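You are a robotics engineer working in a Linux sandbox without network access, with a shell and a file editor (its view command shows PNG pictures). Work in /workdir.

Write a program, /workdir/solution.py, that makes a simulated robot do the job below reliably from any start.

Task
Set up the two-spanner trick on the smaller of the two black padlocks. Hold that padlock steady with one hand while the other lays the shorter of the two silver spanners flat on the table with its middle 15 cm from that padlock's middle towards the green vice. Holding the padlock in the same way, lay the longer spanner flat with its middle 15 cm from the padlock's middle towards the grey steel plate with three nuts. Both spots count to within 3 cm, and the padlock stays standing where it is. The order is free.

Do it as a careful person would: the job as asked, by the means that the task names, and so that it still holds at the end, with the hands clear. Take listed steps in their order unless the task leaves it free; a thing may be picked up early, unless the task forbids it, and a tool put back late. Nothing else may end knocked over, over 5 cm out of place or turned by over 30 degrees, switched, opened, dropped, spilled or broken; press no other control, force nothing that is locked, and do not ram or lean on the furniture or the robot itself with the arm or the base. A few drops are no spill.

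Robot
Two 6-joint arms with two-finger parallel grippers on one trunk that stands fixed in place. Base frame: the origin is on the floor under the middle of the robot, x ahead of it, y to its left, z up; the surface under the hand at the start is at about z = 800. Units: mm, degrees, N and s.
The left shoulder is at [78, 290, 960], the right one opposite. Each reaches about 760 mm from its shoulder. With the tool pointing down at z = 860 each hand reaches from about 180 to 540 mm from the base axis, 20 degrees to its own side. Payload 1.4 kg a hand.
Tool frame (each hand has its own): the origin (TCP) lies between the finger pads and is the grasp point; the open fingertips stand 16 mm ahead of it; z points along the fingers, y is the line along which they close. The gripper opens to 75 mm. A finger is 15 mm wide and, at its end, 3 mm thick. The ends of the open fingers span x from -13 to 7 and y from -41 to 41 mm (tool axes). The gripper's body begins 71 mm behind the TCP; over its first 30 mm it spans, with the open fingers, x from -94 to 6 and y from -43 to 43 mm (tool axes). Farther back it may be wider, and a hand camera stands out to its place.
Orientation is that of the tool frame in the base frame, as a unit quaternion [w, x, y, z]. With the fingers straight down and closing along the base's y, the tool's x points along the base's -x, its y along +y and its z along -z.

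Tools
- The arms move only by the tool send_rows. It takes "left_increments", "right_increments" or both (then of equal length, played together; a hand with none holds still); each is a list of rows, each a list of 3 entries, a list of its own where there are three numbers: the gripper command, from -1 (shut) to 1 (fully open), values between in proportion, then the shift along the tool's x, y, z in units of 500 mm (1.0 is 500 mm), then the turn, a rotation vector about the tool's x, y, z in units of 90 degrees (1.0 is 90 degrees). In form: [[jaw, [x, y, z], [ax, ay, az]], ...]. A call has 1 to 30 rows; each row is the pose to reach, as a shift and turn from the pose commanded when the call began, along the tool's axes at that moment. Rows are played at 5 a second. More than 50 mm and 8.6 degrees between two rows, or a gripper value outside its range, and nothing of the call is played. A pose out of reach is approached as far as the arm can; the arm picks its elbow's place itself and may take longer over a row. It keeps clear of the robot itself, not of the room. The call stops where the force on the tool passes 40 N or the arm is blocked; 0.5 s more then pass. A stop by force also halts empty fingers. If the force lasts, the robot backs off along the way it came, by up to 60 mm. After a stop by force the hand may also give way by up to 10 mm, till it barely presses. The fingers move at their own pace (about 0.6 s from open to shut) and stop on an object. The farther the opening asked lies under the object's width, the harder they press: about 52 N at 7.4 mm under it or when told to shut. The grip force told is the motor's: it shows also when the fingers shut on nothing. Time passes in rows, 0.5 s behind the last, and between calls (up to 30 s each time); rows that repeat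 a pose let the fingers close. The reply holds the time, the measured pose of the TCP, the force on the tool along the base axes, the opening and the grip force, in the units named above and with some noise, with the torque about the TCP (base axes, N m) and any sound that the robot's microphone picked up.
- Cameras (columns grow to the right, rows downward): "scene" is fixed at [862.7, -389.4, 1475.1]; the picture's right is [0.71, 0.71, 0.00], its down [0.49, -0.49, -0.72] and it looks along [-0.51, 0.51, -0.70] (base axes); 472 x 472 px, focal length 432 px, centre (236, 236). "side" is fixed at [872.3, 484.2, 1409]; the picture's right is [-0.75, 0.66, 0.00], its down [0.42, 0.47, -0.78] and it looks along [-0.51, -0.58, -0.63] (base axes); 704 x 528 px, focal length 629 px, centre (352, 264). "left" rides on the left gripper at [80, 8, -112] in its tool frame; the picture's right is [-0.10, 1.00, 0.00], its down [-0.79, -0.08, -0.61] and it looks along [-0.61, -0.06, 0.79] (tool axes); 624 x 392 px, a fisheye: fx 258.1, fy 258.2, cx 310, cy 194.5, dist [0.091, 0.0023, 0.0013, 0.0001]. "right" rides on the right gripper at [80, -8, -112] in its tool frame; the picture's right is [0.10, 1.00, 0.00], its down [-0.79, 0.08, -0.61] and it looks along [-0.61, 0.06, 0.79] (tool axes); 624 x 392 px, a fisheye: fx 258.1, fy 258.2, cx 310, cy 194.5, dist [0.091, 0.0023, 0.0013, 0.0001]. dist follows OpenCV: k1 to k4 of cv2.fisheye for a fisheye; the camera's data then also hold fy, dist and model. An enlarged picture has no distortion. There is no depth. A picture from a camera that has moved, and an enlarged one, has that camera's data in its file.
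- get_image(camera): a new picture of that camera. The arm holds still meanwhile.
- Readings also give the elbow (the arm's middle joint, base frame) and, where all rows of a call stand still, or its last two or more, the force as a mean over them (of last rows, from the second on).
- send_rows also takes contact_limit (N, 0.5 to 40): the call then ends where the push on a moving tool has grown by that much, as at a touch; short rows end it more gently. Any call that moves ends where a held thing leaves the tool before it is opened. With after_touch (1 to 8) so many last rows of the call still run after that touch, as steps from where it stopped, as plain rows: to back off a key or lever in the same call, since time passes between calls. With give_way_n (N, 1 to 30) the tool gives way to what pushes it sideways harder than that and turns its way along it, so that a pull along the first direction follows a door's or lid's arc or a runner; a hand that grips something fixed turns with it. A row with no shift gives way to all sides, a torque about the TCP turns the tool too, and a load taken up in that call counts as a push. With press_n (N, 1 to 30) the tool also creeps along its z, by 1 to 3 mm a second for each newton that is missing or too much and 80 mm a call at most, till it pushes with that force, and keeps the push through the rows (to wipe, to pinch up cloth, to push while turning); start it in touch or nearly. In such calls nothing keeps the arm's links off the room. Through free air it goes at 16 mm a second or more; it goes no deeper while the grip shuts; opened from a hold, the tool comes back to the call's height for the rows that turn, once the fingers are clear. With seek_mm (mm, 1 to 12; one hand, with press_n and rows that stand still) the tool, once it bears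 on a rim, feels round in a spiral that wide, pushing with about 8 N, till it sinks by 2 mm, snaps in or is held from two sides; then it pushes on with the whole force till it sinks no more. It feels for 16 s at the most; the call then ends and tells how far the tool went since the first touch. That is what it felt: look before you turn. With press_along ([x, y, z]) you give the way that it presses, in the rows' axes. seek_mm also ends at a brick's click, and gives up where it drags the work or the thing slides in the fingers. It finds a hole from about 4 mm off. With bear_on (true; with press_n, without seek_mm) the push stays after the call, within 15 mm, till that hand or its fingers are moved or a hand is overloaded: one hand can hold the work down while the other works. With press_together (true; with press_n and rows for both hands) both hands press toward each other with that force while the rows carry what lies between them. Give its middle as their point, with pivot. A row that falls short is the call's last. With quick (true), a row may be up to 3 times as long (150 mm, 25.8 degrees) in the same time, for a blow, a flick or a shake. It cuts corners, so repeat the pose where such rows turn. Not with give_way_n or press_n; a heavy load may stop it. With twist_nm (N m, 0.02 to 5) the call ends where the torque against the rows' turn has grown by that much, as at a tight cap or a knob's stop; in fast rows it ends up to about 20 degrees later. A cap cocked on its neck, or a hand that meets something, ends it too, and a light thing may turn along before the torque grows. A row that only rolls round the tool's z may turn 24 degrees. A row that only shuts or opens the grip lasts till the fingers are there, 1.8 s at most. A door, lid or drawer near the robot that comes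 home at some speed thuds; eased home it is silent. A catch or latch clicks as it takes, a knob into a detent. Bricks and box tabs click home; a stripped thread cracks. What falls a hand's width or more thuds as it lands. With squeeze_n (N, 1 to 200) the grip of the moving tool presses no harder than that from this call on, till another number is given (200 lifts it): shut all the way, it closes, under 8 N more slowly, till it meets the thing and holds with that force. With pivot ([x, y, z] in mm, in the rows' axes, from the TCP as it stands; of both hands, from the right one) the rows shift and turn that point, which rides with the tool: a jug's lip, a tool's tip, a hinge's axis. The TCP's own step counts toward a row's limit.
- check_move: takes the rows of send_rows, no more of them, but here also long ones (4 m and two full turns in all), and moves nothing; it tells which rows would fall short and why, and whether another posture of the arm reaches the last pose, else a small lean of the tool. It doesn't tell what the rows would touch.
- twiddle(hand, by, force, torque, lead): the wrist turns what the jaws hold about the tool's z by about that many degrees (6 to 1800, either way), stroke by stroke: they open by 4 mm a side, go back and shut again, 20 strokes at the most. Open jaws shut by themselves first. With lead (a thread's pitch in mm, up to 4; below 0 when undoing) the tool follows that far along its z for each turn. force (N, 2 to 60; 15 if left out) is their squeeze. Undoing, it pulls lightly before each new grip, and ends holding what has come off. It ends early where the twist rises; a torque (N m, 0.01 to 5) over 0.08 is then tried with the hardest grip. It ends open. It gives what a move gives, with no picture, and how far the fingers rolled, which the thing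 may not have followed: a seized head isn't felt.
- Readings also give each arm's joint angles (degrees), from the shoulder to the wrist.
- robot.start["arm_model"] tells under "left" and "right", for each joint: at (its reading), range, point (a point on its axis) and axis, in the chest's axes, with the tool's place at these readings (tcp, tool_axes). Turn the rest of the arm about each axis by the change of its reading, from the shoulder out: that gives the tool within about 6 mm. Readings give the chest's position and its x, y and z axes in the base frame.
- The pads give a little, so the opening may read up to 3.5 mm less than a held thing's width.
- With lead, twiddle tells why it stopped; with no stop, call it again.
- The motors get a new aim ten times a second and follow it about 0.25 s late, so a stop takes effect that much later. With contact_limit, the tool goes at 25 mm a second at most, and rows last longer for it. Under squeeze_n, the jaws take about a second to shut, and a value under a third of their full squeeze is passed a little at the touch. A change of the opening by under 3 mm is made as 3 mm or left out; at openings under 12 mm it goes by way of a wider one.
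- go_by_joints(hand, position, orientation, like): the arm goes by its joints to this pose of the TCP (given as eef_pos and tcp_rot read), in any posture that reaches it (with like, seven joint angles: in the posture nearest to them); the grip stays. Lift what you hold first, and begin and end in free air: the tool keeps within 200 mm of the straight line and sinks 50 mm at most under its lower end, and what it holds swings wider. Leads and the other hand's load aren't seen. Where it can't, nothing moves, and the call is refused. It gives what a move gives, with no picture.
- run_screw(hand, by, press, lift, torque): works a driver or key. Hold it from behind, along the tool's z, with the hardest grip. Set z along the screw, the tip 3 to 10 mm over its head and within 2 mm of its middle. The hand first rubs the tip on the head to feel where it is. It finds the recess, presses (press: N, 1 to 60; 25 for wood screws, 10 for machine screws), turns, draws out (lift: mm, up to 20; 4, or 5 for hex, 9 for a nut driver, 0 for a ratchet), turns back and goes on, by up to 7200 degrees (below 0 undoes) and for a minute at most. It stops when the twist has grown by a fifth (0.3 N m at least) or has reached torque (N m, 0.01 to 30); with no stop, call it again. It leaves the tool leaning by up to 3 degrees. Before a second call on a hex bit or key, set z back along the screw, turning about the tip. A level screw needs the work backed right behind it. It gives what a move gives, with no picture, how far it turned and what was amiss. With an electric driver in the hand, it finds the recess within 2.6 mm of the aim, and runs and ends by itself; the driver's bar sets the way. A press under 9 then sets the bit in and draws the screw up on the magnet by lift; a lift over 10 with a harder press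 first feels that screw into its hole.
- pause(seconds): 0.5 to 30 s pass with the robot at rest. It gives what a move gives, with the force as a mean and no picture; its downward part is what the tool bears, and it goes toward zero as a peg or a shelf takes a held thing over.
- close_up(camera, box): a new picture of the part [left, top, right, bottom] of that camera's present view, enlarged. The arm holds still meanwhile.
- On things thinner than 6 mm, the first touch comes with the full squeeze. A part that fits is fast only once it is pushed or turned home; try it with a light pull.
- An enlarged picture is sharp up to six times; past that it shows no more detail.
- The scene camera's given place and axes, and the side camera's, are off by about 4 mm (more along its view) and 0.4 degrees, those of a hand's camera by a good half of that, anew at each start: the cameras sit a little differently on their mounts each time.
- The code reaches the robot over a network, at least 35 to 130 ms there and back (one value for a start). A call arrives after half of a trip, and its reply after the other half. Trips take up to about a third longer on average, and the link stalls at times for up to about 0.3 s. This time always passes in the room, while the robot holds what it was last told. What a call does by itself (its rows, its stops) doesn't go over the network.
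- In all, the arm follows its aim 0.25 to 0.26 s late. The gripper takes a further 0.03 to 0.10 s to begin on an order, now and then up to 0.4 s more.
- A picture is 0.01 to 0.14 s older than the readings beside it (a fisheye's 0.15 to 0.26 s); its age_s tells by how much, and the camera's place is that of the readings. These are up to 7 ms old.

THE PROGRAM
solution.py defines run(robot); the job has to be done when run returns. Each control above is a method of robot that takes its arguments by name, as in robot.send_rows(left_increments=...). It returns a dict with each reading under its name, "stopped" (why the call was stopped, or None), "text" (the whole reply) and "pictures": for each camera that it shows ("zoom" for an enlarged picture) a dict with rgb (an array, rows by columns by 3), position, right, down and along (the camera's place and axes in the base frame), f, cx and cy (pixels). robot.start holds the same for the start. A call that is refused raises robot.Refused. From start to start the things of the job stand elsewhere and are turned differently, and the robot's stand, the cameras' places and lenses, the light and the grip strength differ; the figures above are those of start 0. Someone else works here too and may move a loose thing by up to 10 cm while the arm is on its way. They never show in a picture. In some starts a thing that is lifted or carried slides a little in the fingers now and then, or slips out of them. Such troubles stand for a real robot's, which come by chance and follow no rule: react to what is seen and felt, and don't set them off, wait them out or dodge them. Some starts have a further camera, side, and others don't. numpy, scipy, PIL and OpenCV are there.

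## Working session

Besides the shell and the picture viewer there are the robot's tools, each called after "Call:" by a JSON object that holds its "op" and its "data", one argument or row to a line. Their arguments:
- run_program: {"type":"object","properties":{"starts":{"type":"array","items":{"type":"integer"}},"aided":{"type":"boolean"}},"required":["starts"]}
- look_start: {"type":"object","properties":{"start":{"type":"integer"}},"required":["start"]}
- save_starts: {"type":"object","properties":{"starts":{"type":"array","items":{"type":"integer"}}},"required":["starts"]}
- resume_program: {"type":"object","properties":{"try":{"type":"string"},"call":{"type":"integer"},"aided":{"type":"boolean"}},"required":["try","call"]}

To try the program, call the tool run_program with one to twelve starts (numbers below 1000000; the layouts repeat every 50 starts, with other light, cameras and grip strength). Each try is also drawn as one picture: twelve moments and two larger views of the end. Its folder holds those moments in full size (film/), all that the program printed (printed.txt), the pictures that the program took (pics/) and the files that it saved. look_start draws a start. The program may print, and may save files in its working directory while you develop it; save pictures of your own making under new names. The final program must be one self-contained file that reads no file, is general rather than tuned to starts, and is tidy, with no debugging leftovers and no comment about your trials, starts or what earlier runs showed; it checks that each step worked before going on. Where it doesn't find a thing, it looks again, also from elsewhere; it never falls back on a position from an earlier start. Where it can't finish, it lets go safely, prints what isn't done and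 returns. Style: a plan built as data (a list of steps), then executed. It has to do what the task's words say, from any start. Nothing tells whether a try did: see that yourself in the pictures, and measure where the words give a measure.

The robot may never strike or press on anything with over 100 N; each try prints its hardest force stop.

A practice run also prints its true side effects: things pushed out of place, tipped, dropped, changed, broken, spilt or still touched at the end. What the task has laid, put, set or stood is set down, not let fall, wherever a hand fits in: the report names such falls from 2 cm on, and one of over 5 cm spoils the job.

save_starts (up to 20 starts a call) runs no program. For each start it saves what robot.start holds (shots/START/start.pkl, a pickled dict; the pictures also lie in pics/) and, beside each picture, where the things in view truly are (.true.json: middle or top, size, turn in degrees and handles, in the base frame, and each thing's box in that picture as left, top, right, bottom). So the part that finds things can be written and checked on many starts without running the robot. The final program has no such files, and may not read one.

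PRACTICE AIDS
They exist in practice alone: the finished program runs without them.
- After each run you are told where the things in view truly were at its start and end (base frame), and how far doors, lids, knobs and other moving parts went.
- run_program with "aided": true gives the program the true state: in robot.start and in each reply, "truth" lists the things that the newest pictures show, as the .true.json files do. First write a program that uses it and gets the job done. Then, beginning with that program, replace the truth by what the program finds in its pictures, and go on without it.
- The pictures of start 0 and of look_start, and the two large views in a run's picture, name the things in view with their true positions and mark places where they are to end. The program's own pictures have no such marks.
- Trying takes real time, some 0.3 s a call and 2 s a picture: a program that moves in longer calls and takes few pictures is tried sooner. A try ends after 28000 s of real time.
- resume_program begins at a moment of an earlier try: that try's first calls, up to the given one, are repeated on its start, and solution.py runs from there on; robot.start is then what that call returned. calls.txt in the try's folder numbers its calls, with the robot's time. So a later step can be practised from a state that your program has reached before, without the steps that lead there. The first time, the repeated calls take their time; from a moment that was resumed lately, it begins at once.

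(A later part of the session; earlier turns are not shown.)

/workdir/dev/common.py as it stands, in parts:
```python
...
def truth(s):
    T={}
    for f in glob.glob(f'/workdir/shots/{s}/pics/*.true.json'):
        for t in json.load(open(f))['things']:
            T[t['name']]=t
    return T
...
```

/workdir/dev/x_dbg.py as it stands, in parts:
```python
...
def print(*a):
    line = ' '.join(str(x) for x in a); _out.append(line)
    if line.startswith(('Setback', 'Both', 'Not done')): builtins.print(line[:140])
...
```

```bash
cd /workdir/dev && cat p1_view.py p2_find.py
```

```text
# Pictures and the map of the table

MAP_X, MAP_Y, MAP_MM = (100.0, 1150.0), (-1000.0, 900.0), 1.5
GRAIN_SCALES = (5.0, 2.5, 1.3)
GOOD_MATCH, FAIR_MATCH = 0.65, 0.46


class View:
    """A picture with its camera's place (`at`) and axes (columns: right, down, along)."""

    def __init__(self, picture, camera="scene"):
        self.camera = camera
        self.rgb = np.ascontiguousarray(picture["rgb"][..., :3], np.uint8)
        self.at = np.array(picture["position"], float)
        u, _, vt = np.linalg.svd(np.array([picture[k] for k in ("right", "down", "along")], float).T)
        self.axes = self.given_axes = u @ vt
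        self.focal = np.array([picture["f"], picture.get("fy", picture["f"])], float)
        self.centre = np.array([picture["cx"], picture["cy"]], float) - 0.5
        self.lens = [*picture["dist"][::-1], 1] if picture.get("model") == "fisheye" else None
        self.placed = camera == "scene"
        self.clear = np.ones(self.rgb.shape[:2], np.float32)
        self.red, self.green, self.blue = cv2.split(cv2.GaussianBlur(self.rgb.astype(np.float32), (0, 0), 0.6))
        self.orange = self.red - self.blue
        woody = (self.red > 40) & (self.orange > 0.35 * self.red) & (self.red > 0.9 * self.green)
        woody &= self.green > self.blue
        self.wood_red = np.percentile(self.red[woody], 60) if woody.any() else 255.0
        self.wood_orange = np.median(self.orange[woody]) if woody.any() else 160.0
        self.woody = woody.astype(np.float32)
        bright = (woody & (self.red > 0.55 * self.wood_red)).astype(np.uint8)
        self.wood = (woody * cv2.morphologyEx(bright, cv2.MORPH_CLOSE, np.ones((9, 9), np.uint8))).astype(np.float32)

    def project(self, points):
        """Pixels of points; far outside the picture for those that the lens doesn't cover."""
        q = (np.asarray(points, float) - self.at) @ self.axes
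        if self.lens is None:
            scale, seen = 1 / np.maximum(q[..., 2], 1e-3), q[..., 2] > 1
        else:
            radius = np.hypot(q[..., 0], q[..., 1]) + 1e-9
            angle = np.arctan2(radius, q[..., 2])
            scale, seen = angle * np.polyval(self.lens, angle ** 2) / radius, angle < 1.08
        return np.where(seen[..., None], q[..., :2] * scale[..., None] * self.focal + self.centre, -1e4)

    def ray(self, pixel):
        q = (np.asarray(pixel, float) - self.centre) / self.focal
        radius = np.linalg.norm(q) + 1e-9
        angle = np.arctan(radius)
        if self.lens is not None:
            for _ in range(10):
                angle = radius / np.polyval(self.lens, angle ** 2)
        return self.axes @ np.append(q / radius * np.sin(angle), np.cos(angle))

    def spot(self, pixel, height):
        """Where a pixel's ray passes this high over the table."""
        ray = self.ray(pixel)
        return (self.at + ray * (TABLE_Z + height - self.at[2]) / min(ray[2], -1e-3))[:2]

    def sample(self, image, points):
        """Values of an image of this view at a two-dimensional array of points; 0 outside it."""
        uv = self.project(points).astype(np.float32)
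        return cv2.remap(image, uv[..., 0], uv[..., 1], cv2.INTER_LINEAR)

    def hide(self, corners, rim):
        """Marks what a convex body covers in the picture, and a rim round it, as not seen."""
        corners = np.asarray(corners, float)
        uv = self.project(np.concatenate([np.linspace(a, b, 8) for a, b in combinations(corners, 2)]))
        uv = uv[uv[:, 0] > -5000]
        if len(uv) > 2:
            outline = cv2.convexHull(uv.round().astype(np.int32))
            cv2.fillConvexPoly(self.clear, outline, 0)
            cv2.polylines(self.clear, [outline], True, 0, 2 * rim + 1)

    def hide_balls(self, balls):
        for (u, v), ball in zip(self.project(balls[:, :3]), balls):
            radius = (1.3 * ball[3] + 5) * self.focal[0] / norm(ball[:3] - self.at)
            cv2.circle(self.clear, (int(u), int(v)), int(radius) + 2, 0, -1)


def table_grid(pitch, height=0.0):
    return on_table(mesh(np.arange(*MAP_X, pitch), np.arange(*MAP_Y, pitch)), height)


def blur(image, sigma):
    if sigma <= 5:
        return cv2.GaussianBlur(image, (0, 0), sigma)
    small = cv2.resize(image, None, fx=3 / sigma, fy=3 / sigma, interpolation=cv2.INTER_AREA)
    return cv2.resize(cv2.GaussianBlur(small, (0, 0), 3), image.shape[::-1], interpolation=cv2.INTER_LINEAR)


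def grain(view, points):
    """The wood's pattern at a grid of table points, from coarse to fine, and where it is seen."""
    wood = cv2.erode(view.wood * view.clear, np.ones((5, 5), np.uint8), borderValue=0)
    seen = (view.sample(wood, points) > 0.99).astype(np.float32)
    light = view.sample(np.log(view.green + 0.5 * (view.red + view.blue) + 20), points)

    def mean(image, sigma):
        return blur(image * seen, sigma / MAP_MM) / (blur(seen, sigma / MAP_MM) + 1e-4)

    layers = []
    for scale in GRAIN_SCALES:
        band = mean(light, scale) - mean(light, 3 * scale)
        layers.append(np.clip(band / np.sqrt(mean(band ** 2, 50) + 2e-5), -4, 4) * seen)
    return layers, seen


class TableMap:
    """The table top seen from above, in which a camera can find its own place."""

    def __init__(self, view):
        self.points = table_grid(MAP_MM)
        self.layers, self.seen = grain(view, self.points)

    def add(self, view):
        """Fills gaps from a view whose place is known."""
        layers, seen = grain(view, self.points)
        sharp = norm(self.points - view.at) ** 2 / (view.at[2] - TABLE_Z) < 4.5 * view.focal[0]
        new = (seen > self.seen) & sharp
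        for mine, theirs in zip(self.layers + [self.seen], layers + [seen]):
            mine[new] = theirs[new]

    @staticmethod
    def read(image, x, y):
        col, row = (y - MAP_Y[0]) / MAP_MM, (x - MAP_X[0]) / MAP_MM
        return cv2.remap(image, col.astype(np.float32), row.astype(np.float32), cv2.INTER_LINEAR)

    def locate(self, view, pivot, doubt):
        """Corrects the view's place by the grain, trying shifts and turns about `pivot` of some
        `doubt` degrees. Tells whether it found a place that matches well, or much better than all others."""
        height = view.at[2] - TABLE_Z
        near = norm(self.points[..., :2] - view.at[:2]) < max(3.0 * height, 260)
        if height < 5 or not near.any():
            return False
        part = ndimage.find_objects(near.astype(np.uint8))[0]
        layers, seen = grain(view, self.points[part])
        use = (seen > 0) & near[part] & (blur(self.seen, 15)[part] > 0.3)
        if use.sum() < 2000:
            return False
        rays = self.points[part][use] - view.at
        chance = norm(rays) ** -1.5
        random = np.random.default_rng(0)
        pick = random.choice(len(rays), 8000, p=chance / chance.sum())
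        rays, values = rays[pick].astype(np.float32), [layer[use][pick] for layer in layers]
        steps = np.array([0.05] * 3 + [0.3] * 3)
        prior = np.diag([1 / 6.0] * 3 + [1 / 10.0] * 3) ** 2 / 100

        def placed(errors):
            turns = turn(errors[:, :3])
            return pivot + turns @ (view.at - pivot) + errors[:, 3:], turns

        def look(image, errors, count):
            at, turns = (a.astype(np.float32) for a in placed(errors))
            x, y, z = np.moveaxis(turns @ rays[:count].T, 1, 0)
            reach = (TABLE_Z - at[:, 2:]) / np.minimum(z, -1e-3)
            return self.read(image, at[:, :1] + reach * x, at[:, 1:2] + reach * y)

        def match(level, errors, count):
            got, own = look(self.layers[level], errors, count), values[level][:count]
            return got @ own / np.sqrt((got ** 2).sum(1) * (own @ own) + 1e-6)

        def refine(error, level, count):
            for _ in range(15):
                got = look(self.layers[level], error + np.vstack([0 * steps, np.diag(steps), -np.diag(steps)]), count)
                miss = values[level][:count] - got[0]
                weight = (look(self.seen, error[None], count)[0] > 0.99) / np.sqrt(1 + (miss / 1.5) ** 2)
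                slope = (got[1:7] - got[7:]).T / (2 * steps) * weight[:, None]
                step = np.linalg.solve(slope.T @ slope + count * prior, slope.T @ (miss * weight) - count * prior @ error)
                error = error + 1.3 * step
                if np.all(np.abs(step) < 0.1 * steps):
                    break
            return error

        found = np.zeros((0, 6))
        for attempt, wider in enumerate((1, 1, 1.5, 1.5, 2, 2)):
            trials = wider * random.normal(0, [doubt, doubt, doubt, 6, 6, 5], (3000, 6))
            score = np.concatenate([match(0, batch, 1000) for batch in np.split(trials, 10)])
            seeds = [np.zeros(6), *trials[np.argsort(-score)[:7]]]
            found = np.vstack([found, *(refine(refine(seed, 0, 1500), 1, 2000) for seed in seeds)])
            score = match(1, found, 8000)
            best = refine(refine(found[np.argmax(score)], 1, 8000), 2, 8000)[None]
            overlap = (look(self.seen, best, 8000) > 0.99).mean()
            quality = match(1, best, 8000)[0] / np.sqrt(max(overlap, 0.3))
            rival = score[norm((found - best) / steps) > 50].max(initial=0) / score.max()
            if quality > GOOD_MATCH or (attempt > 1 and quality > FAIR_MATCH and rival < 0.8):
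                at, turns = placed(best)
                view.at, view.axes = at[0], turns[0] @ view.axes
                return True
        return False


def box_round(xy, height):
    """The smallest box round some places; its match is the share of it that they fill."""
    middle, (length, width), yaw = cv2.minAreaRect(xy.astype(np.float32))
    if width > length:
        length, width, yaw = width, length, yaw + 90
    fill = len(xy) * MAP_MM ** 2 / ((length + MAP_MM) * (width + MAP_MM))
    return Thing(np.array(middle), wrap(yaw), length, width, height, fill)
# Finding the things

SPANNER_TOP = 6.0
PADLOCK_SIZE = np.array([38.0, 15.0, 33.0])
PADLOCK_TOP = 57.0
SHACKLE_RADIUS = 13.5


def best_fit(score, start, steps):
    """The parameters near `start` with the highest score."""
    start, steps = np.asarray(start, float), np.asarray(steps, float)
    simplex = np.vstack([np.zeros(len(start)), np.eye(len(start))])
    found = optimize.minimize(lambda x: -score(start + x * steps), simplex[0], method="Nelder-Mead",
                              options=dict(initial_simplex=simplex, xatol=0.03, fatol=np.inf))
    return start + found.x * steps


def greyness(view):
    return ramp((view.blue + 4) / (view.red + 8), 0.32, 0.72).astype(np.float32)


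def steel(view, points, pitch):
    """How much greyer than their surroundings the points of a grid are, and where that can be told:
    glare pales the wood too."""
    pale = view.sample(np.clip((view.blue + 4) / (view.red + 8), 0, 1) * view.clear, points)
    around = cv2.medianBlur((255 * pale).astype(np.uint8), 2 * int(36 / pitch) + 1) / 255
    around = np.clip(around, min(np.median(pale[pale > 0]), 0.3) if pale.any() else 0, 0.9)
    plain = (view.sample(view.clear, points) > 0.99) & ((around < 0.55) | (pale < 0.45))
    return ramp((pale - around) / (1 - around), 0.15, 0.6).astype(np.float32), plain


def spanner_shape(offsets, yaw, length):
    """How far places lie outside a double open-ended spanner, and how far along it (0 to 1)."""
    u = np.abs(offsets @ heading(yaw)) / length
    v = np.abs(offsets @ heading(yaw + 90)) / length
    handle = np.maximum(v - 0.039, u - 0.36)
    head = np.maximum(np.hypot(u - 0.409, v) - 0.091, 0.044 - np.hypot(np.minimum(u - 0.42, 0), v))
    return np.minimum(handle, head) * length, 2 * u


def fit_spanner(view, guess, measure=False):
    """The spanner near a guess; the match is NaN where too little of that place can be made out.
    With `measure` its length is fitted too, for which both heads have to be in sight."""
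    points = guess.place(mesh(np.arange(-135, 135, 1.2), np.arange(-45, 45, 1.2), [SPANNER_TOP])[:, :, 0])
    grey, plain = steel(view, points, 1.2)
    grey, xy = grey[plain], points[plain][:, :2]

    def shape(x):
        return spanner_shape(xy - x[:2], x[2], x[3] if measure else guess.length)

    def score(x):
        return (2 * grey - 1) @ ramp(shape(x)[0], 1.5, -1.5)

    size = 4 if measure else 3
    seeds = [np.array([*(guess.xy + heading(guess.yaw) * shift + heading(guess.yaw + 90) * aside), guess.yaw, guess.length + more])
             for shift in range(-16, 17, 4) for aside in (-7, 0, 7) for more in ((-16, 0, 16) if measure else (0,))]
    x = best_fit(score, max(seeds, key=score)[:size], [3, 3, 2, 6][:size])
    length = x[3] if measure else guess.length
    outside, along = shape(x)
    matches = []
    for zone, least in ((along < 0.6, 250), (along > 0.66, 500 if measure else 170)):
        inner, outer = zone & (outside < -1), zone & (outside > 3) & (outside < 9)
        enough = inner.sum() > least * (length / 176) ** 2 and outer.any()
        matches.append(grey[inner].mean() - grey[outer].mean() if enough else np.nan)
    return Thing(x[:2], wrap(x[2]), length, 0.2 * length, 8.0, np.min(matches))


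def find_spanners(view):
    """All spanners that lie in full sight."""
    points = table_grid(3.0, SPANNER_TOP)
    grey, plain = steel(view, points, 3.0)
    grey = (2 * grey - 1) * plain
    offsets = mesh(*[np.arange(-114, 115, 3.0)] * 2)
    yaws = np.arange(-90, 90, 6.0)
    scores = []
    for yaw in yaws:
        outside, along = spanner_shape(offsets, yaw, 190.0)
        inner, outer = (outside < 0) & (along < 0.8), (outside > 5) & (outside < 14) & (along < 0.8)
        scores.append(cv2.filter2D(grey, -1, (inner / inner.sum() - outer / outer.sum()).astype(np.float32)))
    score, turned = np.max(scores, 0), yaws[np.argmax(scores, 0)]
    peaks = (score == ndimage.maximum_filter(score, 13)) & (score > 0.7)
    found = []
    for row, col in np.argwhere(peaks)[np.argsort(-score[peaks])][:8]:
        if all(other.distance(points[row, col]) > 5 for other in found):
            fit = fit_spanner(view, Thing(points[row, col, :2], turned[row, col], 190.0, 38.0, 8.0), measure=True)
            if fit.match > 0.55 and 150 < fit.length < 235:
                found.append(fit)
    return found


def blackness(view, light=1.0):
    red, orange = view.red / view.wood_red / light, view.orange / view.wood_orange / light
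    return np.minimum(ramp(red, 0.70, 0.45), ramp(orange, 0.65, 0.35))


def light_round(view, outline, reach):
    """For each pixel, the share of the usual light that falls on the nearby wood outside an outline."""
    red = view.red / view.wood_red
    wood = cv2.fillConvexPoly((view.woody * ramp(red, 0.25, 0.4)).astype(np.float32), outline.round().astype(np.int32), 0)
    return np.clip((blur(red * wood, reach) + 1e-3) / (blur(wood, reach) + 1e-3), 0.4, 1)


def padlock_outline(count):
    """Points round the padlock's body as seen from above: a lens with blunt ends."""
    angle = np.linspace(0, 2 * np.pi, count, endpoint=False)
    u = np.sign(np.cos(angle)) * np.abs(np.cos(angle)) ** 0.35
    v = np.sign(np.sin(angle)) * np.abs(np.sin(angle)) ** 0.35 * (1 - 0.3 * u ** 2)
    return np.stack([u, v], -1) * PADLOCK_SIZE[:2] / 2


def shackle_line(count):
    """Points along the middle of the padlock's shackle."""
    angle = np.linspace(-40, 220, count)
    bend = heading(np.clip(angle, 0, 180)) * SHACKLE_RADIUS
    leg = np.radians(np.abs(angle - np.clip(angle, 0, 180))) * SHACKLE_RADIUS
    return np.stack([bend[:, 0], 0 * angle, 41 + bend[:, 1] - leg], -1)


def fit_padlock(view, guess, *free):
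    """The standing black padlock near a guess. Its xy is fitted, and what `free` names of its yaw,
    length and rise. The match is 0 where too little of it is in sight."""
    body = np.array([(*point, z) for point in padlock_outline(36) for z in (0, PADLOCK_SIZE[2])])
    middle = guess.place([0, 0, 16])
    per_mm = view.focal[0] / norm(middle - view.at)
    skip = max(1, int(per_mm / 1.2))
    pixels = mesh(*[np.arange(-int(50 * per_mm), int(50 * per_mm), skip) + int(c) for c in view.project(middle)]).reshape(-1, 2)
    pixels = pixels[(pixels >= 0).all(1) & (pixels < view.clear.shape[::-1]).all(1)]
    pixels = pixels[view.clear[pixels[:, 1], pixels[:, 0]] > 0]
    dark = blackness(view)[pixels[:, 1], pixels[:, 0]]
    if dark.sum() < 20:
        return replace(guess, match=0.0)

    def padlock(x):
        return replace(guess, xy=x[:2], **dict(zip(free, x[2:])))

    def seen(x, local):
        return view.project(padlock(x).place(local * padlock(x).length / PADLOCK_SIZE[0])).astype(np.float32)

    def outline(x):
        return cv2.convexHull(seen(x, body))[:, 0]

    def outside(x):
        hull = outline(x)
        edges = np.roll(hull, -1, 0) - hull
        normals = np.stack([edges[:, 1], -edges[:, 0]], -1) / (norm(edges)[:, None] + 1e-9)
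        return (pixels @ normals.T - (hull * normals).sum(1)).max(1) / per_mm

    def score(x):
        return weight @ ramp(outside(x), skip / per_mm, -skip / per_mm)

    weight = 2 * dark - 1
    turned = [replace(guess, yaw=guess.yaw + more) for more in range(0, 180 if "yaw" in free else 1, 20)]
    x = max((np.array([*seed.xy, *(getattr(seed, name) for name in free)]) for seed in turned), key=score)
    steps = np.array([4, 4, *(10 if name == "yaw" else 4 for name in free)])
    for share in (1, 0.6, 0.3):
        x = best_fit(score, x, share * steps)
        black = blackness(view, light_round(view, outline(x), 5 * per_mm))[pixels[:, 1], pixels[:, 0]]
        unhidden = norm(pixels[:, None] - seen(x, shackle_line(16))).min(1) > 4.5 * per_mm
        weight = (2 * black - 1) * unhidden
    beyond, found = outside(x), padlock(x)
    inner, outer = unhidden & (beyond < -1), unhidden & (beyond > 1.5) & (beyond < 6)
    in_sight = (beyond < 0).sum() * skip ** 2 / (cv2.contourArea(outline(x)) + 1)
    match = dark[inner].mean() - black[outer].mean() if inner.any() and outer.any() and in_sight > 0.8 else 0.0
    scale = found.length / PADLOCK_SIZE[0]
    return replace(found, yaw=wrap(found.yaw), width=PADLOCK_SIZE[1] * scale, height=PADLOCK_TOP * scale, match=match)


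def find_black_spots(view):
    """The places of all black things on the wood that are about as big as a padlock."""
    black = (blackness(view) * view.clear > 0.7) & (view.blue < view.red + 20)
    labels, count = ndimage.label(cv2.morphologyEx(black.astype(np.uint8), cv2.MORPH_OPEN, np.ones((3, 3), np.uint8)))
    found = []
    for k in range(1, count + 1):
        pixels = np.argwhere(labels == k)[:, ::-1]
        xy = view.spot(pixels.mean(0), 16)
        area = len(pixels) * (norm(on_table(xy) - view.at) / view.focal[0]) ** 2
        around = on_table(xy + 42 * heading(np.arange(0, 360, 10.0)), 16)
        in_sight = len(pixels) > 30 and view.project(on_table(xy, 16)).min() > 0
        if in_sight and 200 < area < 3000 and view.sample(view.wood, around[None]).mean() > 0.5:
            found.append(xy)
    return found


def measure_padlock(view, xy):
    """The padlock at a black spot, if it is one."""
    fit = fit_padlock(view, Thing(xy, 0.0, *PADLOCK_SIZE), "yaw", "length")
    return fit if fit.match > 0.9 and 0.9 < fit.length / PADLOCK_SIZE[0] < 1.35 else None


def find_plate(view):
    """The grey oblong plate: flat, four-cornered and with three nuts along its middle."""
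    points = table_grid(MAP_MM, 6.0)
    grey = (view.sample(greyness(view) * view.clear, points) > 0.6).astype(np.uint8)
    grey = ndimage.binary_fill_holes(cv2.morphologyEx(grey, cv2.MORPH_CLOSE, np.ones((5, 5), np.uint8)))
    labels, count = ndimage.label(cv2.morphologyEx(grey.astype(np.uint8), cv2.MORPH_OPEN, np.ones((21, 21), np.uint8)))
    found = []
    for k in range(1, count + 1):
        box = box_round(points[labels == k][:, :2], 30.0)
        if 220 < box.length < 310 and 60 < box.width < 115 and box.match > 0.8:
            around = box.place(mesh(np.linspace(-1, 1, 15) * (box.length / 2 + 10), np.array([-1, 1]) * (box.width / 2 + 10), [6.0])[:, :, 0])
            strip = box.place(mesh(np.linspace(-0.47, 0.47, 90) * box.length, np.arange(-12, 13, 2), [10.0])[:, :, 0])
            light = view.sample(view.green, strip)
            bumps = np.abs(light - np.median(light)).mean(1).reshape(9, 10).mean(1)
            if view.sample(view.clear, around).min() > 0.99 and bumps[[1, 4, 7]].mean() > 1.3 * bumps[[2, 3, 5, 6]].mean():
                found.append(box)
    return max(found, key=lambda box: box.match, default=None)


def find_vice(view):
    """The big green thing on the table, placed by the middle of its picture."""
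    green = (view.green > 1.15 * view.red + 3) & (view.green > 1.02 * view.blue) & (view.green < 2.2 * view.blue)
    green = cv2.morphologyEx((green * view.clear).astype(np.uint8), cv2.MORPH_OPEN, np.ones((3, 3), np.uint8))
    labels, count = ndimage.label(cv2.morphologyEx(green, cv2.MORPH_CLOSE, np.ones((9, 9), np.uint8)))
    if not count:
        return None
    blob = labels == 1 + np.argmax(np.bincount(labels.ravel())[1:])
    pixels = np.argwhere(blob)[:, ::-1]
    xy = view.spot(pixels.mean(0), 50)
    area = len(pixels) * (norm(on_table(xy, 50) - view.at) / view.focal[0]) ** 2
    rim = np.argwhere(cv2.dilate(blob.astype(np.uint8), np.ones((9, 9), np.uint8)) > blob)[::5, ::-1]
    beside = np.array([view.at + 100 * view.ray(pixel) for pixel in rim])
    whole = (view.sample(view.clear, beside[None]) > 0.5).mean() - 4 * np.mean(np.any((rim == 0) | (rim + 1 == view.clear.shape[::-1]), 1))
    return Thing(xy, 0.0, 200.0, 200.0, 140.0, whole) if 8000 < area < 60000 else None


def find_clutter(views, known):
    """Boxes round whatever else stands on the wood, as seen from at least two places."""
    points = table_grid(MAP_MM)
    seen = [view.sample(view.clear, points) > 0.99 for view in views]
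    bare = np.any([sight & (view.sample(view.woody, points) > 0.5) for view, sight in zip(views, seen)], 0)
    other = cv2.morphologyEx(((np.sum(seen, 0) > 1) & ~bare).astype(np.uint8), cv2.MORPH_OPEN, np.ones((5, 5), np.uint8))
    labels, _ = ndimage.label(other)
    found = []
    for k, part in enumerate(ndimage.find_objects(labels), 1):
        part = tuple(slice(max(span.start - 8, 0), span.stop + 8) for span in part)
        blob = labels[part] == k
        rim = cv2.dilate(blob.astype(np.uint8), np.ones((15, 15), np.uint8)) > blob
        box = box_round(points[part][blob][:, :2], 65.0)
        if bare[part][rim].mean() > 0.6 and 20 < box.length < 350 and all(thing.distance(on_table(box.xy, 4)) > 8 for thing in known):
            found.append(replace(box, length=box.length + 12, width=box.width + 12))
    return found


def find_fingertip(view, expected):
    """The pixel of a fingertip near the expected one, if it stands out against the wood."""
    u, v = expected.round().astype(int)
    orange = cv2.resize(view.orange[v - 16:v + 17, u - 16:u + 17], None, fx=4, fy=4, interpolation=cv2.INTER_CUBIC)
    labels, _ = ndimage.label(orange < 0.5 * np.median(orange[:24]))
    rows, cols = np.nonzero((labels > 0) & np.isin(labels, labels[-1]))
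    if not len(rows) or not 16 < rows.min() < 100 or view.wood[v - 16:v - 10, u - 16:u + 17].mean() < 0.7:
        return None
    end = rows < rows.min() + 20
    if not 10 < end.sum() / 20 < 36 or np.ptp(cols[end]) > 44:
        return None
    return (np.array([cols[end].mean(), rows[end].mean()]) - 1.5) / 4 + (u - 16, v - 16)
```

```bash
cd /workdir/dev && cat p3_arm.py p4_plan.py p5_hand.py; cat build.py chk.py t_clut.py
```

```text
# The arms' shape and reach. A pose is (x, y, z, yaw, tilt, lean): at 0, 0, 0 the fingers point down and
# close along y; tilt swings them forward, lean sideways. Bodies are sets of balls (x, y, z, radius).

SIDES = {"left": 1, "right": -1}
UPPER_ARM, FOREARM = 264.0, 252.2
JOINT_RANGES = np.array([[-148, -88, 2, -88, 15, -118], [173, 118, 168, 88, 165, 118]])
PLATFORM = Thing(np.array([36.0, 0.0]), 90.0, 870.0, 270.0, 70.0)
OPEN = 75.0

FINGER = np.array([[2, 1, 11, 4], [0, 2, 0, 6], [-12, 2, -1, 5], [-1, 7, -18, 8], [-25, 4, -18, 9], [-5, 10, -38, 11],
                   [-40, 7, -38, 12], [-7, 13, -60, 14], [-45, 12, -60, 14], [-83, 12, -62, 14]], float)
PALM = np.array([*([x, y, -86, 21] for x in (-14, -44, -74) for y in (-25, 25)), *([-44, 0, z, 31] for z in (-120, -155, -185)),
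                 [25, 0, -122, 11], [55, 0, -122, 11], [87, 0, -122, 17]], float)


def axes_of(poses):
    return about(2, poses[..., 3]) @ about(0, poses[..., 5]) @ about(1, 180 - poses[..., 4])


def pose_of(place, axes):
    yaw, lean = np.degrees([np.arctan2(-axes[0, 1], axes[1, 1]), np.arcsin(axes[2, 1])])
    forward, _, up = axes[:, 2] @ about(2, yaw) @ about(0, lean)
    return np.array([*place, yaw, np.degrees(np.arctan2(forward, -up)), lean])


def arm_base(side):
    return np.array([60.0, 300.0 * side, 960.0])


def posture(side, place, axes):
    """Joint angles for a place and axes of the tool, the reach that is left over, and the arm's balls."""
    wrist = place - axes @ np.array([44.0, 0, 166.3]) - arm_base(side)
    swing = np.degrees(np.arctan2(wrist[..., 1], wrist[..., 0]))
    m = about(2, -swing) @ axes
    pitch, splay = np.arctan2(-m[..., 2, 2], m[..., 0, 2]), np.arcsin(np.clip(m[..., 1, 2], -1, 1))
    roll = np.arctan2(m[..., 1, 0], m[..., 1, 1])
    # Places in the arm's upright plane are complex numbers: height + i * outward.
    joint5 = wrist[..., 2] + 1j * (norm(wrist[..., :2]) - 20)
    joint4 = joint5 - 74j * np.exp(1j * pitch)
    bend = np.arccos(np.clip((abs(joint4) ** 2 - UPPER_ARM ** 2 - FOREARM ** 2) / (2 * UPPER_ARM * FOREARM), -1, 1))
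    upper = np.angle(joint4) - np.angle(UPPER_ARM + FOREARM * np.exp(1j * bend))
    crank = bend + np.arctan2(60, 245)
    angles = np.degrees([upper, crank, pitch - upper - crank + np.pi / 2, np.pi / 2 + side * splay, -side * roll])
    elbow = UPPER_ARM * np.exp(1j * upper)
    knuckle = elbow - 60j * np.exp(1j * (upper + crank))
    spots = np.stack([*np.linspace(0 * elbow, elbow, 5), *np.linspace(knuckle, joint4, 6), (joint4 + joint5) / 2,
                      joint5 + 40 * np.exp(1j * pitch), joint5 + 72 * np.exp(1j * pitch)], -1)
    across = heading(swing)[..., None, :] * (spots.imag + 20)[..., None]
    centres = np.concatenate([across, spots.real[..., None]], -1) + arm_base(side)
    balls = np.concatenate([centres, np.full(spots.shape + (1,), 42.0)], -1)
    return np.stack([-side * swing, *angles], -1), UPPER_ARM + FOREARM - abs(joint4), balls


def gripper_balls(gap):
    finger = FINGER + [0, gap / 2, 0, 0]
    return np.vstack([finger, finger * [1, -1, 1, 1], PALM])


def gripper_corners(gap):
    """Corners of the fingers and of the gripper's body, as they hide things from the hand's camera."""
    finger = np.array([(7, 0, 16), (-3, 0, 16), (7, 3, 16), (-3, 3, 16), (7, 0, -70), (7, 26, -70), (7, 26, -57),
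                       (-90, 0, -70), (-90, 20, -70)]) + [0, gap / 2, 0]
    body = [*product((7, -94), (-45, 45), (-60, -92)), *product([7], (-gap / 2 - 26, gap / 2 + 26), [-60]),
            *product([-15], (-25, 25), [-150])]
    return finger, finger * [1, -1, 1], np.array(body, float)


def spanner_balls(spanner):
    """Balls along a lying spanner's handle and round its heads."""
    heads = [end * np.array([0.41, 0]) + 0.085 * heading(angle) for end in (1, -1) for angle in range(0, 360, 60)]
    spots = np.vstack([heads, np.outer(np.linspace(-0.24, 0.24, 5), [1, 0])]) * spanner.length
    return np.c_[spanner.place(np.c_[spots, np.full(len(spots), 4.0)]), np.full(len(spots), 4.0)]


def into_base(balls, poses):
    centres = balls[..., :3] @ np.swapaxes(axes_of(poses), -1, -2) + poses[..., None, :3]
    return np.concatenate([centres, np.broadcast_to(balls[..., 3:], centres.shape[:-1] + (1,))], -1)


def into_tool(balls, poses):
    centres = (balls[..., :3] - poses[..., None, :3]) @ axes_of(poses)
    return np.concatenate([centres, np.broadcast_to(balls[..., 3:], centres.shape[:-1] + (1,))], -1)


def tip_depth(poses, gap):
    """How far the lowest corner of the fingers lies under the TCP."""
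    corners = np.array(list(product((-3, 7), (-gap / 2, gap / 2), [16])))
    return -(axes_of(poses)[..., 2, :] @ corners.T).min(-1)


def above(hand, poses, height):
    """Poses higher up and nearer to the shoulder, so that their place stays in reach and in sight."""
    outward = poses[..., :2] - arm_base(hand.side)[:2]
    raised = np.array(poses, float)
    raised[..., :2] -= (0.3 + 0.6 * ramp(poses[..., 4:5], 40, 65)) * height * outward / norm(outward)[..., None]
    raised[..., 2] += height
    return raised


class Room:
    """What a hand has to keep clear of: things on the table, and the other arm's balls."""

    def __init__(self, hand, things, other_arm):
        self.hand, self.other_arm = hand, other_arm
        self.things = [*things, replace(PLATFORM, xy=PLATFORM.xy + hand.shift[:2])]

    def margins(self, poses, gap, load=None):
        """For each pose, the mm to spare in reach, at the joints' stops, and to the other arm, the
        things and the table. `load` holds the balls of a carried thing, in the tool's frame."""
        hand, axes, place = self.hand, axes_of(poses), poses[..., :3] - self.hand.shift
        angles, reach, _ = posture(hand.side, place, hand.slant.T @ axes)
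        stops = np.minimum(angles - JOINT_RANGES[0], JOINT_RANGES[1] - angles).min(-1)
        balls = hand.balls(poses, gap)
        table = (balls[..., 2] - balls[..., 3])[..., 2 * len(FINGER):].min(-1) - TABLE_Z
        if load is not None:
            balls = np.concatenate([balls, into_base(load, poses)], -2)
        centres, radii = balls[..., :3].astype(np.float32), balls[..., 3]
        apart = distance.cdist(centres.reshape(-1, 3), self.other_arm[:, :3]) - self.other_arm[:, 3]
        arm = (apart.min(1).reshape(radii.shape) - radii).min(-1)
        low, high = centres.reshape(-1, 3).min(0), centres.reshape(-1, 3).max(0)
        near = [thing for thing in self.things if norm(np.clip(thing.xy, low[:2], high[:2]) - thing.xy) < thing.length + 60]
        things = np.min([(thing.distance(centres) - radii).min(-1) for thing in near], 0)
        return np.stack([reach - 1, 2 * (stops - 3), arm - 12, things - 2, table - 3], -1)
# Choosing grips and routes

HOVER = 70.0
CARRY = 16.0
PICK_GAP = 36.0
FLAT_LEAN = 72.0


def search(cost, middle, spread, count=240, rounds=8):
    """The cheapest parameters found by drawing ever closer round the best ones."""
    random = np.random.default_rng(0)
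    best, spread = np.array(middle, float), np.array(spread, float)
    for _ in range(rounds):
        trials = np.vstack([best, random.normal(middle, spread, (count, len(best)))])
        elite = trials[np.argsort(cost(trials))[:count // 10]]
        best, middle, spread = elite[0], elite.mean(0), 0.7 * elite.std(0) + 0.3 * spread
    return best


def crowding(margins):
    """A cost that grows as margins shrink under 25 mm, and steeply under 0."""
    return (np.maximum(1 - margins / 25, 0) ** 2 + np.maximum(1 - margins / 4, 0) + 3 * (margins < 0)).sum(-1)


def choose(hand, options, what):
    """Searches each option, a (judge, middle, spread), and returns the cheapest poses that keep all
    margins, with their cost. A judge gives the margins, own cost and poses of each set of parameters."""
    found = []
    for judge, middle, spread in options:
        def cost(trials):
            margins, extra, _ = judge(trials)
            return crowding(margins) + extra

        best = search(cost, middle, spread)[None]
        margins, _, (poses,) = judge(best)
        if margins.min() >= 0:
            found.append((cost(best)[0] + abs(poses[0, 3] - hand.pose()[3]) / 200, poses))
    if not found:
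        raise Setback(f"there is no clear way to {what}")
    return min(found, key=lambda pair: pair[0])


def bite(poses, spots):
    """How far within a finger's outline the best of some spots lies."""
    x, _, z = np.moveaxis((spots - poses[..., None, :3]) @ axes_of(poses), -1, 0)
    return np.min([7 - x, 16 - z, (x - z + 19) / np.sqrt(2)], 0).max(-1)


def is_flat(pose):
    """Whether the hand lies on its side, as it does to bear on the padlock."""
    return abs(pose[5]) > 45


def plan_hold(room, padlock):
    """The cost and pose of a hold on the padlock. It is pinched across its ends or else its faces,
    nearly square, as it would spin otherwise. Where that is out of reach, the shut fingers bear on
    its top with their flat side."""
    hand, bearing = room.hand, room.hand.bearing(padlock.xy)
    outline = padlock_outline(72) @ about(2, padlock.yaw)[:2, :2].T

    def margins(poses, gap, *limits):
        return np.c_[room.margins(poses, gap), room.margins(above(hand, poses, HOVER), OPEN)[:, :3] + 4, np.transpose(limits)]

    def pinch(across, skew, reluctance):
        square = bearing + wrap(padlock.yaw + across - bearing)

        def judge(x):
            yaw, tilt, lean, ahead, height = x.T
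            poses = np.c_[padlock.xy + ahead[:, None] * heading(yaw), TABLE_Z + height, x[:, :3]]
            widest = outline[np.argmax(heading(yaw + 90) @ outline.T, 1)]
            edges = [on_table(padlock.xy + end * widest)[:, None] + np.outer(np.linspace(8, 29, 8), [0, 0, 1]) for end in (1, -1)]
            limits = (4 * (np.minimum(*(bite(poses, edge) for edge in edges)) - 2),
                      3 * (height - tip_depth(poses, padlock.length) - 5), 4 * (skew - abs(yaw - square)))
            extra = ((yaw - bearing) / 80) ** 2 + ((yaw - square) / skew) ** 2 + ((tilt - 25) / 60) ** 2 + (lean / 5) ** 2
            return margins(poses, OPEN, *limits), extra + reluctance, poses[:, None]

        return judge, [square, 35, 0, 0, 26], [skew / 2, 20, 3, 6, 7]

    def bear(side):
        def judge(x):
            yaw, lean, along = x.T
            poses = np.c_[np.zeros((len(x), 3)), yaw - 90 * side, 0 * yaw, side * lean]
            flat = np.c_[(along - 12) / 2, -side * (3 + (16 - along) * np.tan(np.radians(90 - FLAT_LEAN))), along]
            poses[:, :3] = on_table(padlock.xy, PADLOCK_TOP) - np.einsum("nij,nj->ni", axes_of(poses), flat)
            extra = ((yaw - bearing) / 60) ** 2 + ((lean - FLAT_LEAN) / 4) ** 2 + ((along - 2) / 4) ** 2
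            return margins(poses, 0, 5 * (8 - abs(lean - FLAT_LEAN)), 5 * (10 - along)), extra + 12, poses[:, None]

        return judge, [bearing, FLAT_LEAN, 2], [10, 3, 3]

    return choose(hand, [pinch(90, 18, 0), pinch(0, 10, 3), bear(1), bear(-1)], "hold the padlock")


def swung(poses, centre, spot, yaw):
    """Poses turned to `yaw` about an upright axis through `centre`, which is taken to `spot`."""
    lever = about(2, yaw - poses[..., 3])[..., :2, :2] @ (poses[..., :2] - centre)[..., None]
    return np.concatenate([spot + lever[..., 0], poses[..., 2:3], np.asarray(yaw)[..., None], poses[..., 4:]], -1)


def lifted(poses, height=CARRY):
    return poses + [0, 0, height, 0, 0, 0]


def plan_grasp(pick_room, lay_room, spanner, spot):
    """The cost of a grip on the spanner's handle, and its poses for picking it up and for laying it
    on the spot. Both have the same tilt and lean, so that the spanner stays level."""
    hand = pick_room.hand
    bearing = hand.bearing(spot)

    def option(yaw):
        def judge(x):
            along, tilt, lean, last_yaw, aside = x[:, 0], x[:, 1], x[:, 2], x[:, 3], x[:, 4:]
            pick = np.c_[np.zeros((len(x), 3)), np.full(len(x), yaw), tilt, lean]
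            pick[:, :2] = spanner.xy + along[:, None] * heading(yaw) - (axes_of(pick) @ [2, 0, 13])[:, :2]
            pick[:, 2] = TABLE_Z + tip_depth(pick, PICK_GAP)
            lay = swung(pick, spanner.xy, spot + aside, last_yaw)
            load = into_tool(spanner_balls(spanner), pick)
            margins = [np.min([room.margins(poses, PICK_GAP, load), room.margins(lifted(poses), PICK_GAP, load),
                               room.margins(above(hand, poses, HOVER), OPEN) + 4], 0)
                       for room, poses in ((pick_room, pick), (lay_room, lay))]
            limits = [0.22 * spanner.length - abs(along), 42 - tilt, tilt + 25, 2 * (16 - abs(lean)), 4 * (8 - norm(aside))]
            extra = (along / 25) ** 2 + ((tilt - 10) / 40) ** 2 + (lean / 6) ** 2 + ((last_yaw - yaw) / 150) ** 2 + (norm(aside) / 5) ** 2
            return np.c_[margins[0], margins[1], 4 * np.transpose(limits)], extra, np.stack([pick, lay], 1)

        return judge, [0, 15, 0, bearing, 0, 0], [12, 15, 5, 40, 3, 3]

    first = hand.bearing(spanner.xy) + wrap(spanner.yaw - hand.bearing(spanner.xy))
    second = first - np.copysign(180, first - hand.bearing(spanner.xy))
    return choose(hand, [option(first), option(second)], "take and lay the spanner")


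def plan_wait(room, start, lay, load):
    """Where a carried spanner can wait, short of its spot, for the other hand to hold the padlock."""
    poses = lifted(lay) + np.pad(50 * heading(np.arange(0, 360, 15.0)), ((0, 0), (0, 4)))
    return poses[np.argmin(crowding(room.margins(poses, PICK_GAP, load)) + norm(poses[:, :2] - start[:2]) / 200)]


def plan_route(room, start, goal, load=None):
    """Poses from start to goal, bent round what is in the way. With a load they stay level."""
    share = np.linspace(0, 1, 21)[:, None]
    gap = OPEN if load is None else 16.0
    allowed = np.minimum(room.margins(np.array([start, goal]), gap, load).min(0) - 1, 0)

    def ways(bends):
        arch, wave = bends[:, None, :6].copy(), bends[:, None, 6:]
        arch[..., 2] = abs(arch[..., 2])
        return start + share * (goal - start) + np.sin(np.pi * share) * arch + np.sin(2 * np.pi * share) * wave

    def cost(bends):
        crowd = crowding(room.margins(ways(bends), gap, load) - allowed)
        return crowd.mean(1) + 0.3 * crowd.max(1) + (bends ** 2).sum(1) / 150 ** 2

    spread = [60, 60, 40, 25, 10, 0, 25, 25, 0, 15, 0, 0] if load is None else [60, 60, 0, 35, 0, 0, 30, 30, 0, 20, 0, 0]
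    way = ways(np.zeros((1, 12)))[0]
    if room.margins(way, gap, load).min() < 15:
        way = ways(search(cost, np.zeros(12), spread, 100, 6)[None])[0]
    if np.any(room.margins(way, gap, load) < allowed):
        raise Setback(f"the {room.hand.name} hand has no clear route")
    return way[1:]
# Steering a hand

EMPTY = 4.0
FINGERTIPS = np.array([[5.2, 39, 11.7], [5.2, -39, 11.7]])


class Hand:
    """One arm, steered in the scene's frame. `slant` and `shift` turn its readings into its true pose."""

    def __init__(self, robot, readings, name):
        self.robot, self.readings, self.name, self.side = robot, readings, name, SIDES[name]
        self.slant, self.shift = np.eye(3), np.zeros(3)
        self.placed, self.mount_errors = False, []
        self.opening = OPEN
        self.load = None

    def frame(self):
        w, x, y, z = self.readings[self.name + "_tcp_rot"]
        return self.readings[self.name + "_eef_pos"] + self.shift, self.slant @ Rotation.from_quat([x, y, z, w]).as_matrix()

    def pose(self):
        return pose_of(*self.frame())

    def gap(self):
        return self.readings[self.name + "_finger_gap"]

    def mirrored(self, pose):
        """This hand's counterpart of a pose of the left hand."""
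        return np.array(pose, float) * [1, self.side, 1, self.side, 1, self.side]

    def bearing(self, xy):
        """The direction from the shoulder to a place."""
        x, y = xy - (arm_base(self.side) + self.shift)[:2]
        return np.degrees(np.arctan2(y, x))

    def balls(self, poses, gap):
        arm = posture(self.side, poses[..., :3] - self.shift, axes_of(poses))[2] + np.append(self.shift, 0)
        return np.concatenate([into_base(gripper_balls(gap), poses), arm], -2)

    def body(self):
        """The balls of the arm as it stands, with what it carries."""
        balls = self.balls(self.pose(), self.gap())
        return balls if self.load is None else np.vstack([balls, into_base(self.load, self.pose())])

    def send(self, poses, **options):
        """Plays poses as rows. They count from the measured pose, which makes up for the arm's sag."""
        for first in range(0, len(poses), 30):
            place, axes = self.frame()
            rows = [[2 * self.opening / OPEN - 1, ((pose[:3] - place) @ self.slant.T @ axes / 500).tolist(),
                     (turn_of(axes.T @ axes_of(pose)) / 90).tolist()] for pose in poses[first:first + 30]]
            self.readings.update(self.robot.send_rows(**{self.name + "_increments": rows}, **options))
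            if self.load is not None and self.gap() < EMPTY:
                raise Mishap(f"the spanner slipped out of the {self.name} hand")
            if self.readings["stopped"]:
                raise Setback(f"the {self.name} arm was stopped: {self.readings['stopped']}")

    def move(self, *way, step=30.0):
        """Goes through poses at about `step` mm a row."""
        way = np.array([self.pose(), *way])
        change = np.diff(way, axis=0)
        rows = np.cumsum([0, *np.maximum(norm(change[:, :3]), 4.5 * np.abs(change[:, 3:]).sum(1)) / step + 1e-6])
        at = np.linspace(0, rows[-1], int(rows[-1]) + 2)[1:]
        self.send([*np.transpose([np.interp(at, rows, values) for values in way.T]), way[-1]])

    def settle(self, pose, within=1.5, step=7.0):
        """Goes to a pose and works off what friction leaves over. Returns the mm still missing."""
        self.move(pose, step=step)
        for _ in range(6):
            if norm(self.pose()[:3] - pose[:3]) < within:
                break
            self.move(pose, step=step)
        return norm(self.pose()[:3] - pose[:3])

    def grip(self, opening, **options):
        """Opens or shuts the fingers in place and returns their gap."""
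        self.opening = opening
        self.send([self.pose()] * 4, **options)
        return self.gap()

    def press(self, force, seconds=2.4, **options):
        """Feels its way straight down until it pushes with that force."""
        down = np.array([0, 0, -1.0]) @ self.frame()[1]
        self.send([self.pose()] * round(5 * seconds), press_n=force, press_along=down.tolist(), **options)

    def gauge(self, view):
        """Learns from the fingertips in a picture how far the camera sits off its given place."""
        place, axes = self.readings[self.name + "_eef_pos"], self.slant.T @ self.frame()[1]
        tips = place + FINGERTIPS @ axes.T
        seen = [find_fingertip(view, pixel) for pixel in view.project(tips)]
        if self.gap() > OPEN - 0.5 and all(pixel is not None for pixel in seen):
            fit = optimize.least_squares(lambda error: (view.project(tips - axes @ error) - seen).ravel(), np.zeros(3))
            if fit.cost < 0.3 and norm(fit.x) < 11:
                self.mount_errors.append(fit.x)

    def see(self, picture, table=None):
        """The view of this hand's camera. With the table's map it is placed on that, and so is the hand."""
        view, (place, axes) = View(picture, self.name), self.frame()
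        self.gauge(view)
        read_place = place - self.shift
        mount = view.at - read_place + self.slant.T @ axes @ np.median(self.mount_errors or [np.zeros(3)], 0)
        view.at, view.axes = place + self.slant @ mount, self.slant @ view.given_axes
        for corners in gripper_corners(self.gap()):
            view.hide(place + corners @ axes.T, 4)
        view.placed = table is not None and table.locate(view, place, 1.0 if self.placed else 3.0)
        self.placed |= view.placed
        self.slant = view.axes @ view.given_axes.T
        self.shift = view.at - self.slant @ mount - read_place
        return view
import re,sys
parts=['p0_head.py','p1_view.py','p2_find.py','p3_arm.py','p4_plan.py','p5_hand.py','p6_job.py']
import os
src='\n\n'.join(open('/workdir/dev/'+p).read().strip('\n')+'\n' for p in parts if os.path.exists('/workdir/dev/'+p))
open('/workdir/dev/sol.py','w').write(src)
if len(sys.argv)>1:
    extra='' if sys.argv[1]=='final' else '\n\n'+open('/workdir/dev/'+sys.argv[1]).read()
    open('/workdir/solution.py','w').write(src+extra)
import sys,numpy as np
from common import truth
# start padx pady shortx shorty longx longy
for line in sys.stdin:
    a=[float(x) for x in line.split()]
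    if not a: continue
    T=truth(int(a[0])%50); tb=np.array(T['wooden table top']['top'][:2]); p0=np.array(T['small padlock']['centre'][:2])
    p,s,l=np.reshape(a[1:],(3,2))
    def err(q,goal,p): d=goal-p; return np.linalg.norm(q-p-150*d/np.linalg.norm(d))
    print(int(a[0]),'padlock moved %.0f'%np.linalg.norm(p-p0),'short %.0f/%.0f'%(err(s,tb+[-55,705],p),err(s,tb+[-55,705],p0)),'long %.0f/%.0f'%(err(l,tb+[-105,-440],p),err(l,tb+[-105,-440],p0)))
from common import *
from sol import *
import sys
class R: 
    def __init__(s,d): s.start=d
for run in sys.argv[1:]:
    s=int(run.split('start')[1]); T=truth(s%50); tb=np.array(T['wooden table top']['top'][:2])
    log=pickle.load(open(f'../runs/{run}/log.pkl','rb')); j=Job(R(log[0][2])); views=[]
    n=int([l for l in open(f'../runs/{run}/dbg.txt') if ' survey ' in l][0].split('#')[1].split(']')[0])
    for name,kw,r in log[1:n+1]:
        if name!='close_up': j.readings.update(r)
        if name=='get_image':
            c=kw['camera']
            if c=='scene':
                v=View(r['pictures'][c]); [v.hide_balls(h.body()) for h in j.hands]
            else:
                h=j.hands[c=='right']; v=h.see(r['pictures'][c],j.table); v.hide_balls(j.other(h).body())
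            if v.placed: views.append(v)
    points = table_grid(MAP_MM)
    seen = [view.sample(view.clear, points) > 0.99 for view in views]
    bare = np.any([sight & (view.sample(view.woody, points) > 0.5) for view, sight in zip(views, seen)], 0)
    other = cv2.morphologyEx(((np.sum(seen, 0) > 1) & ~bare).astype(np.uint8), cv2.MORPH_OPEN, np.ones((5, 5), np.uint8))
    labels, _ = ndimage.label(other); o=[]
    for k, part in enumerate(ndimage.find_objects(labels), 1):
        part = tuple(slice(max(span.start - 8, 0), span.stop + 8) for span in part)
        blob = labels[part] == k
        rim = cv2.dilate(blob.astype(np.uint8), np.ones((15, 15), np.uint8)) > blob
        box = box_round(points[part][blob][:, :2], 65.0)
        if bare[part][rim].mean()>0.6 and 20<box.length<350 and box.xy[0]<850: o.append(f'{(box.xy-tb).round().astype(int)} {box.length:.0f} rim{bare[part][rim].mean():.2f}')
    print(s,o,flush=True)
    cv2.imwrite(f'cl_{s}.png',cv2.resize((bare*120+other*255).astype(np.uint8),None,fx=.6,fy=.6,interpolation=cv2.INTER_AREA))
```

```bash
cd /workdir/dev && ls ../runs | tail -30; python3 - <<'E'
from common import *
import json
T=truth(32)
for k,v in T.items(): print(k,{a:b for a,b in v.items() if a!='box'})
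E
cat common.py
```

```text
012_start57
012_start62
013_start68
013_start75
013_start82
013_start96
014_start102
014_start105
014_start106
014_start107
014_start108
014_start112
014_start116
014_start117
014_start119
014_start121
014_start131
014_start134
015_start105
015_start200
015_start201
015_start203
015_start204
015_start209
015_start210
015_start211
015_start213
015_start214
015_start240
015_start243
small padlock {'name': 'small padlock', 'centre': [613.0, -99.0, 816.0], 'size': [38.0, 15.0, 33.0], 'yaw': -90.0, 'tilt': 0, 'foot_top_z': [800.0, 833.0]}
seventeen millimetre spanner {'name': 'seventeen millimetre spanner', 'centre': [313.0, 63.0, 803.0], 'size': [176.0, 35.0, 7.0], 'yaw': -90.0, 'tilt': 0, 'foot_top_z': [800.0, 807.0]}
wooden table top {'name': 'wooden table top', 'top': [725.0, -150.0, 800.0], 'size': [1520.0, 830.0], 'yaw': -90.0}
nineteen millimetre spanner {'name': 'nineteen millimetre spanner', 'centre': [406.0, -408.0, 804.0], 'size': [202.0, 40.0, 8.0], 'yaw': -90.0, 'tilt': 0, 'foot_top_z': [800.0, 808.0]}
small padlock shackle {'name': 'small padlock shackle', 'centre': [613.0, -98.0, 844.0], 'handles': [[613.0, -99.0, 854.0]], 'moves': 'slides', 'axis': [0.0, 0.0, 1.0], 'now': 0.1, 'shut_open': [0.0, 8.0]}
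large lock nut {'name': 'large lock nut', 'centre': [620.0, -505.0, 813.0], 'size': [22.0, 19.0, 10.0], 'yaw': -90.0, 'tilt': 0, 'foot_top_z': [808.0, 818.0]}
import pickle, json, glob, numpy as np, cv2
def load(s):
    return pickle.load(open(f'/workdir/shots/{s}/start.pkl','rb'))
def truth(s):
    T={}
    for f in glob.glob(f'/workdir/shots/{s}/pics/*.true.json'):
        for t in json.load(open(f))['things']:
            T[t['name']]=t
    return T
from scipy.spatial.transform import Rotation as Rot
def cam_R(p): return np.array([p['right'],p['down'],p['along']],float).T
def project(p,P,R=None,C=None):
    R=cam_R(p) if R is None else R; C=np.array(p['position']) if C is None else C
    q=(np.asarray(P,float)-C)@R
    if p.get('model')=='fisheye':
        r=np.hypot(q[...,0],q[...,1])+1e-9; th=np.arctan2(r,q[...,2]); k=p['dist']; t2=th*th
        td=th*(1+t2*(k[0]+t2*(k[1]+t2*(k[2]+t2*k[3]))))
        return np.stack([p['f']*td*q[...,0]/r+p['cx'],p['fy']*td*q[...,1]/r+p['cy']],-1)
    z=np.where(q[...,2]>1,q[...,2],1e-3)
    return np.stack([p['f']*q[...,0]/z+p['cx'],p['f']*q[...,1]/z+p['cy']],-1)
def ortho(p,x0=150,x1=1000,y0=-850,y1=800,res=1.0,z=800,R=None,C=None):
    xs=np.arange(x1,x0,-res); ys=np.arange(y1,y0,-res)
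    X,Y=np.meshgrid(xs,ys,indexing='ij')
    uv=project(p,np.stack([X,Y,np.full_like(X,z)],-1),R,C).astype(np.float32)-0.5
    return cv2.remap(p['rgb'],uv[...,0],uv[...,1],cv2.INTER_CUBIC)
```

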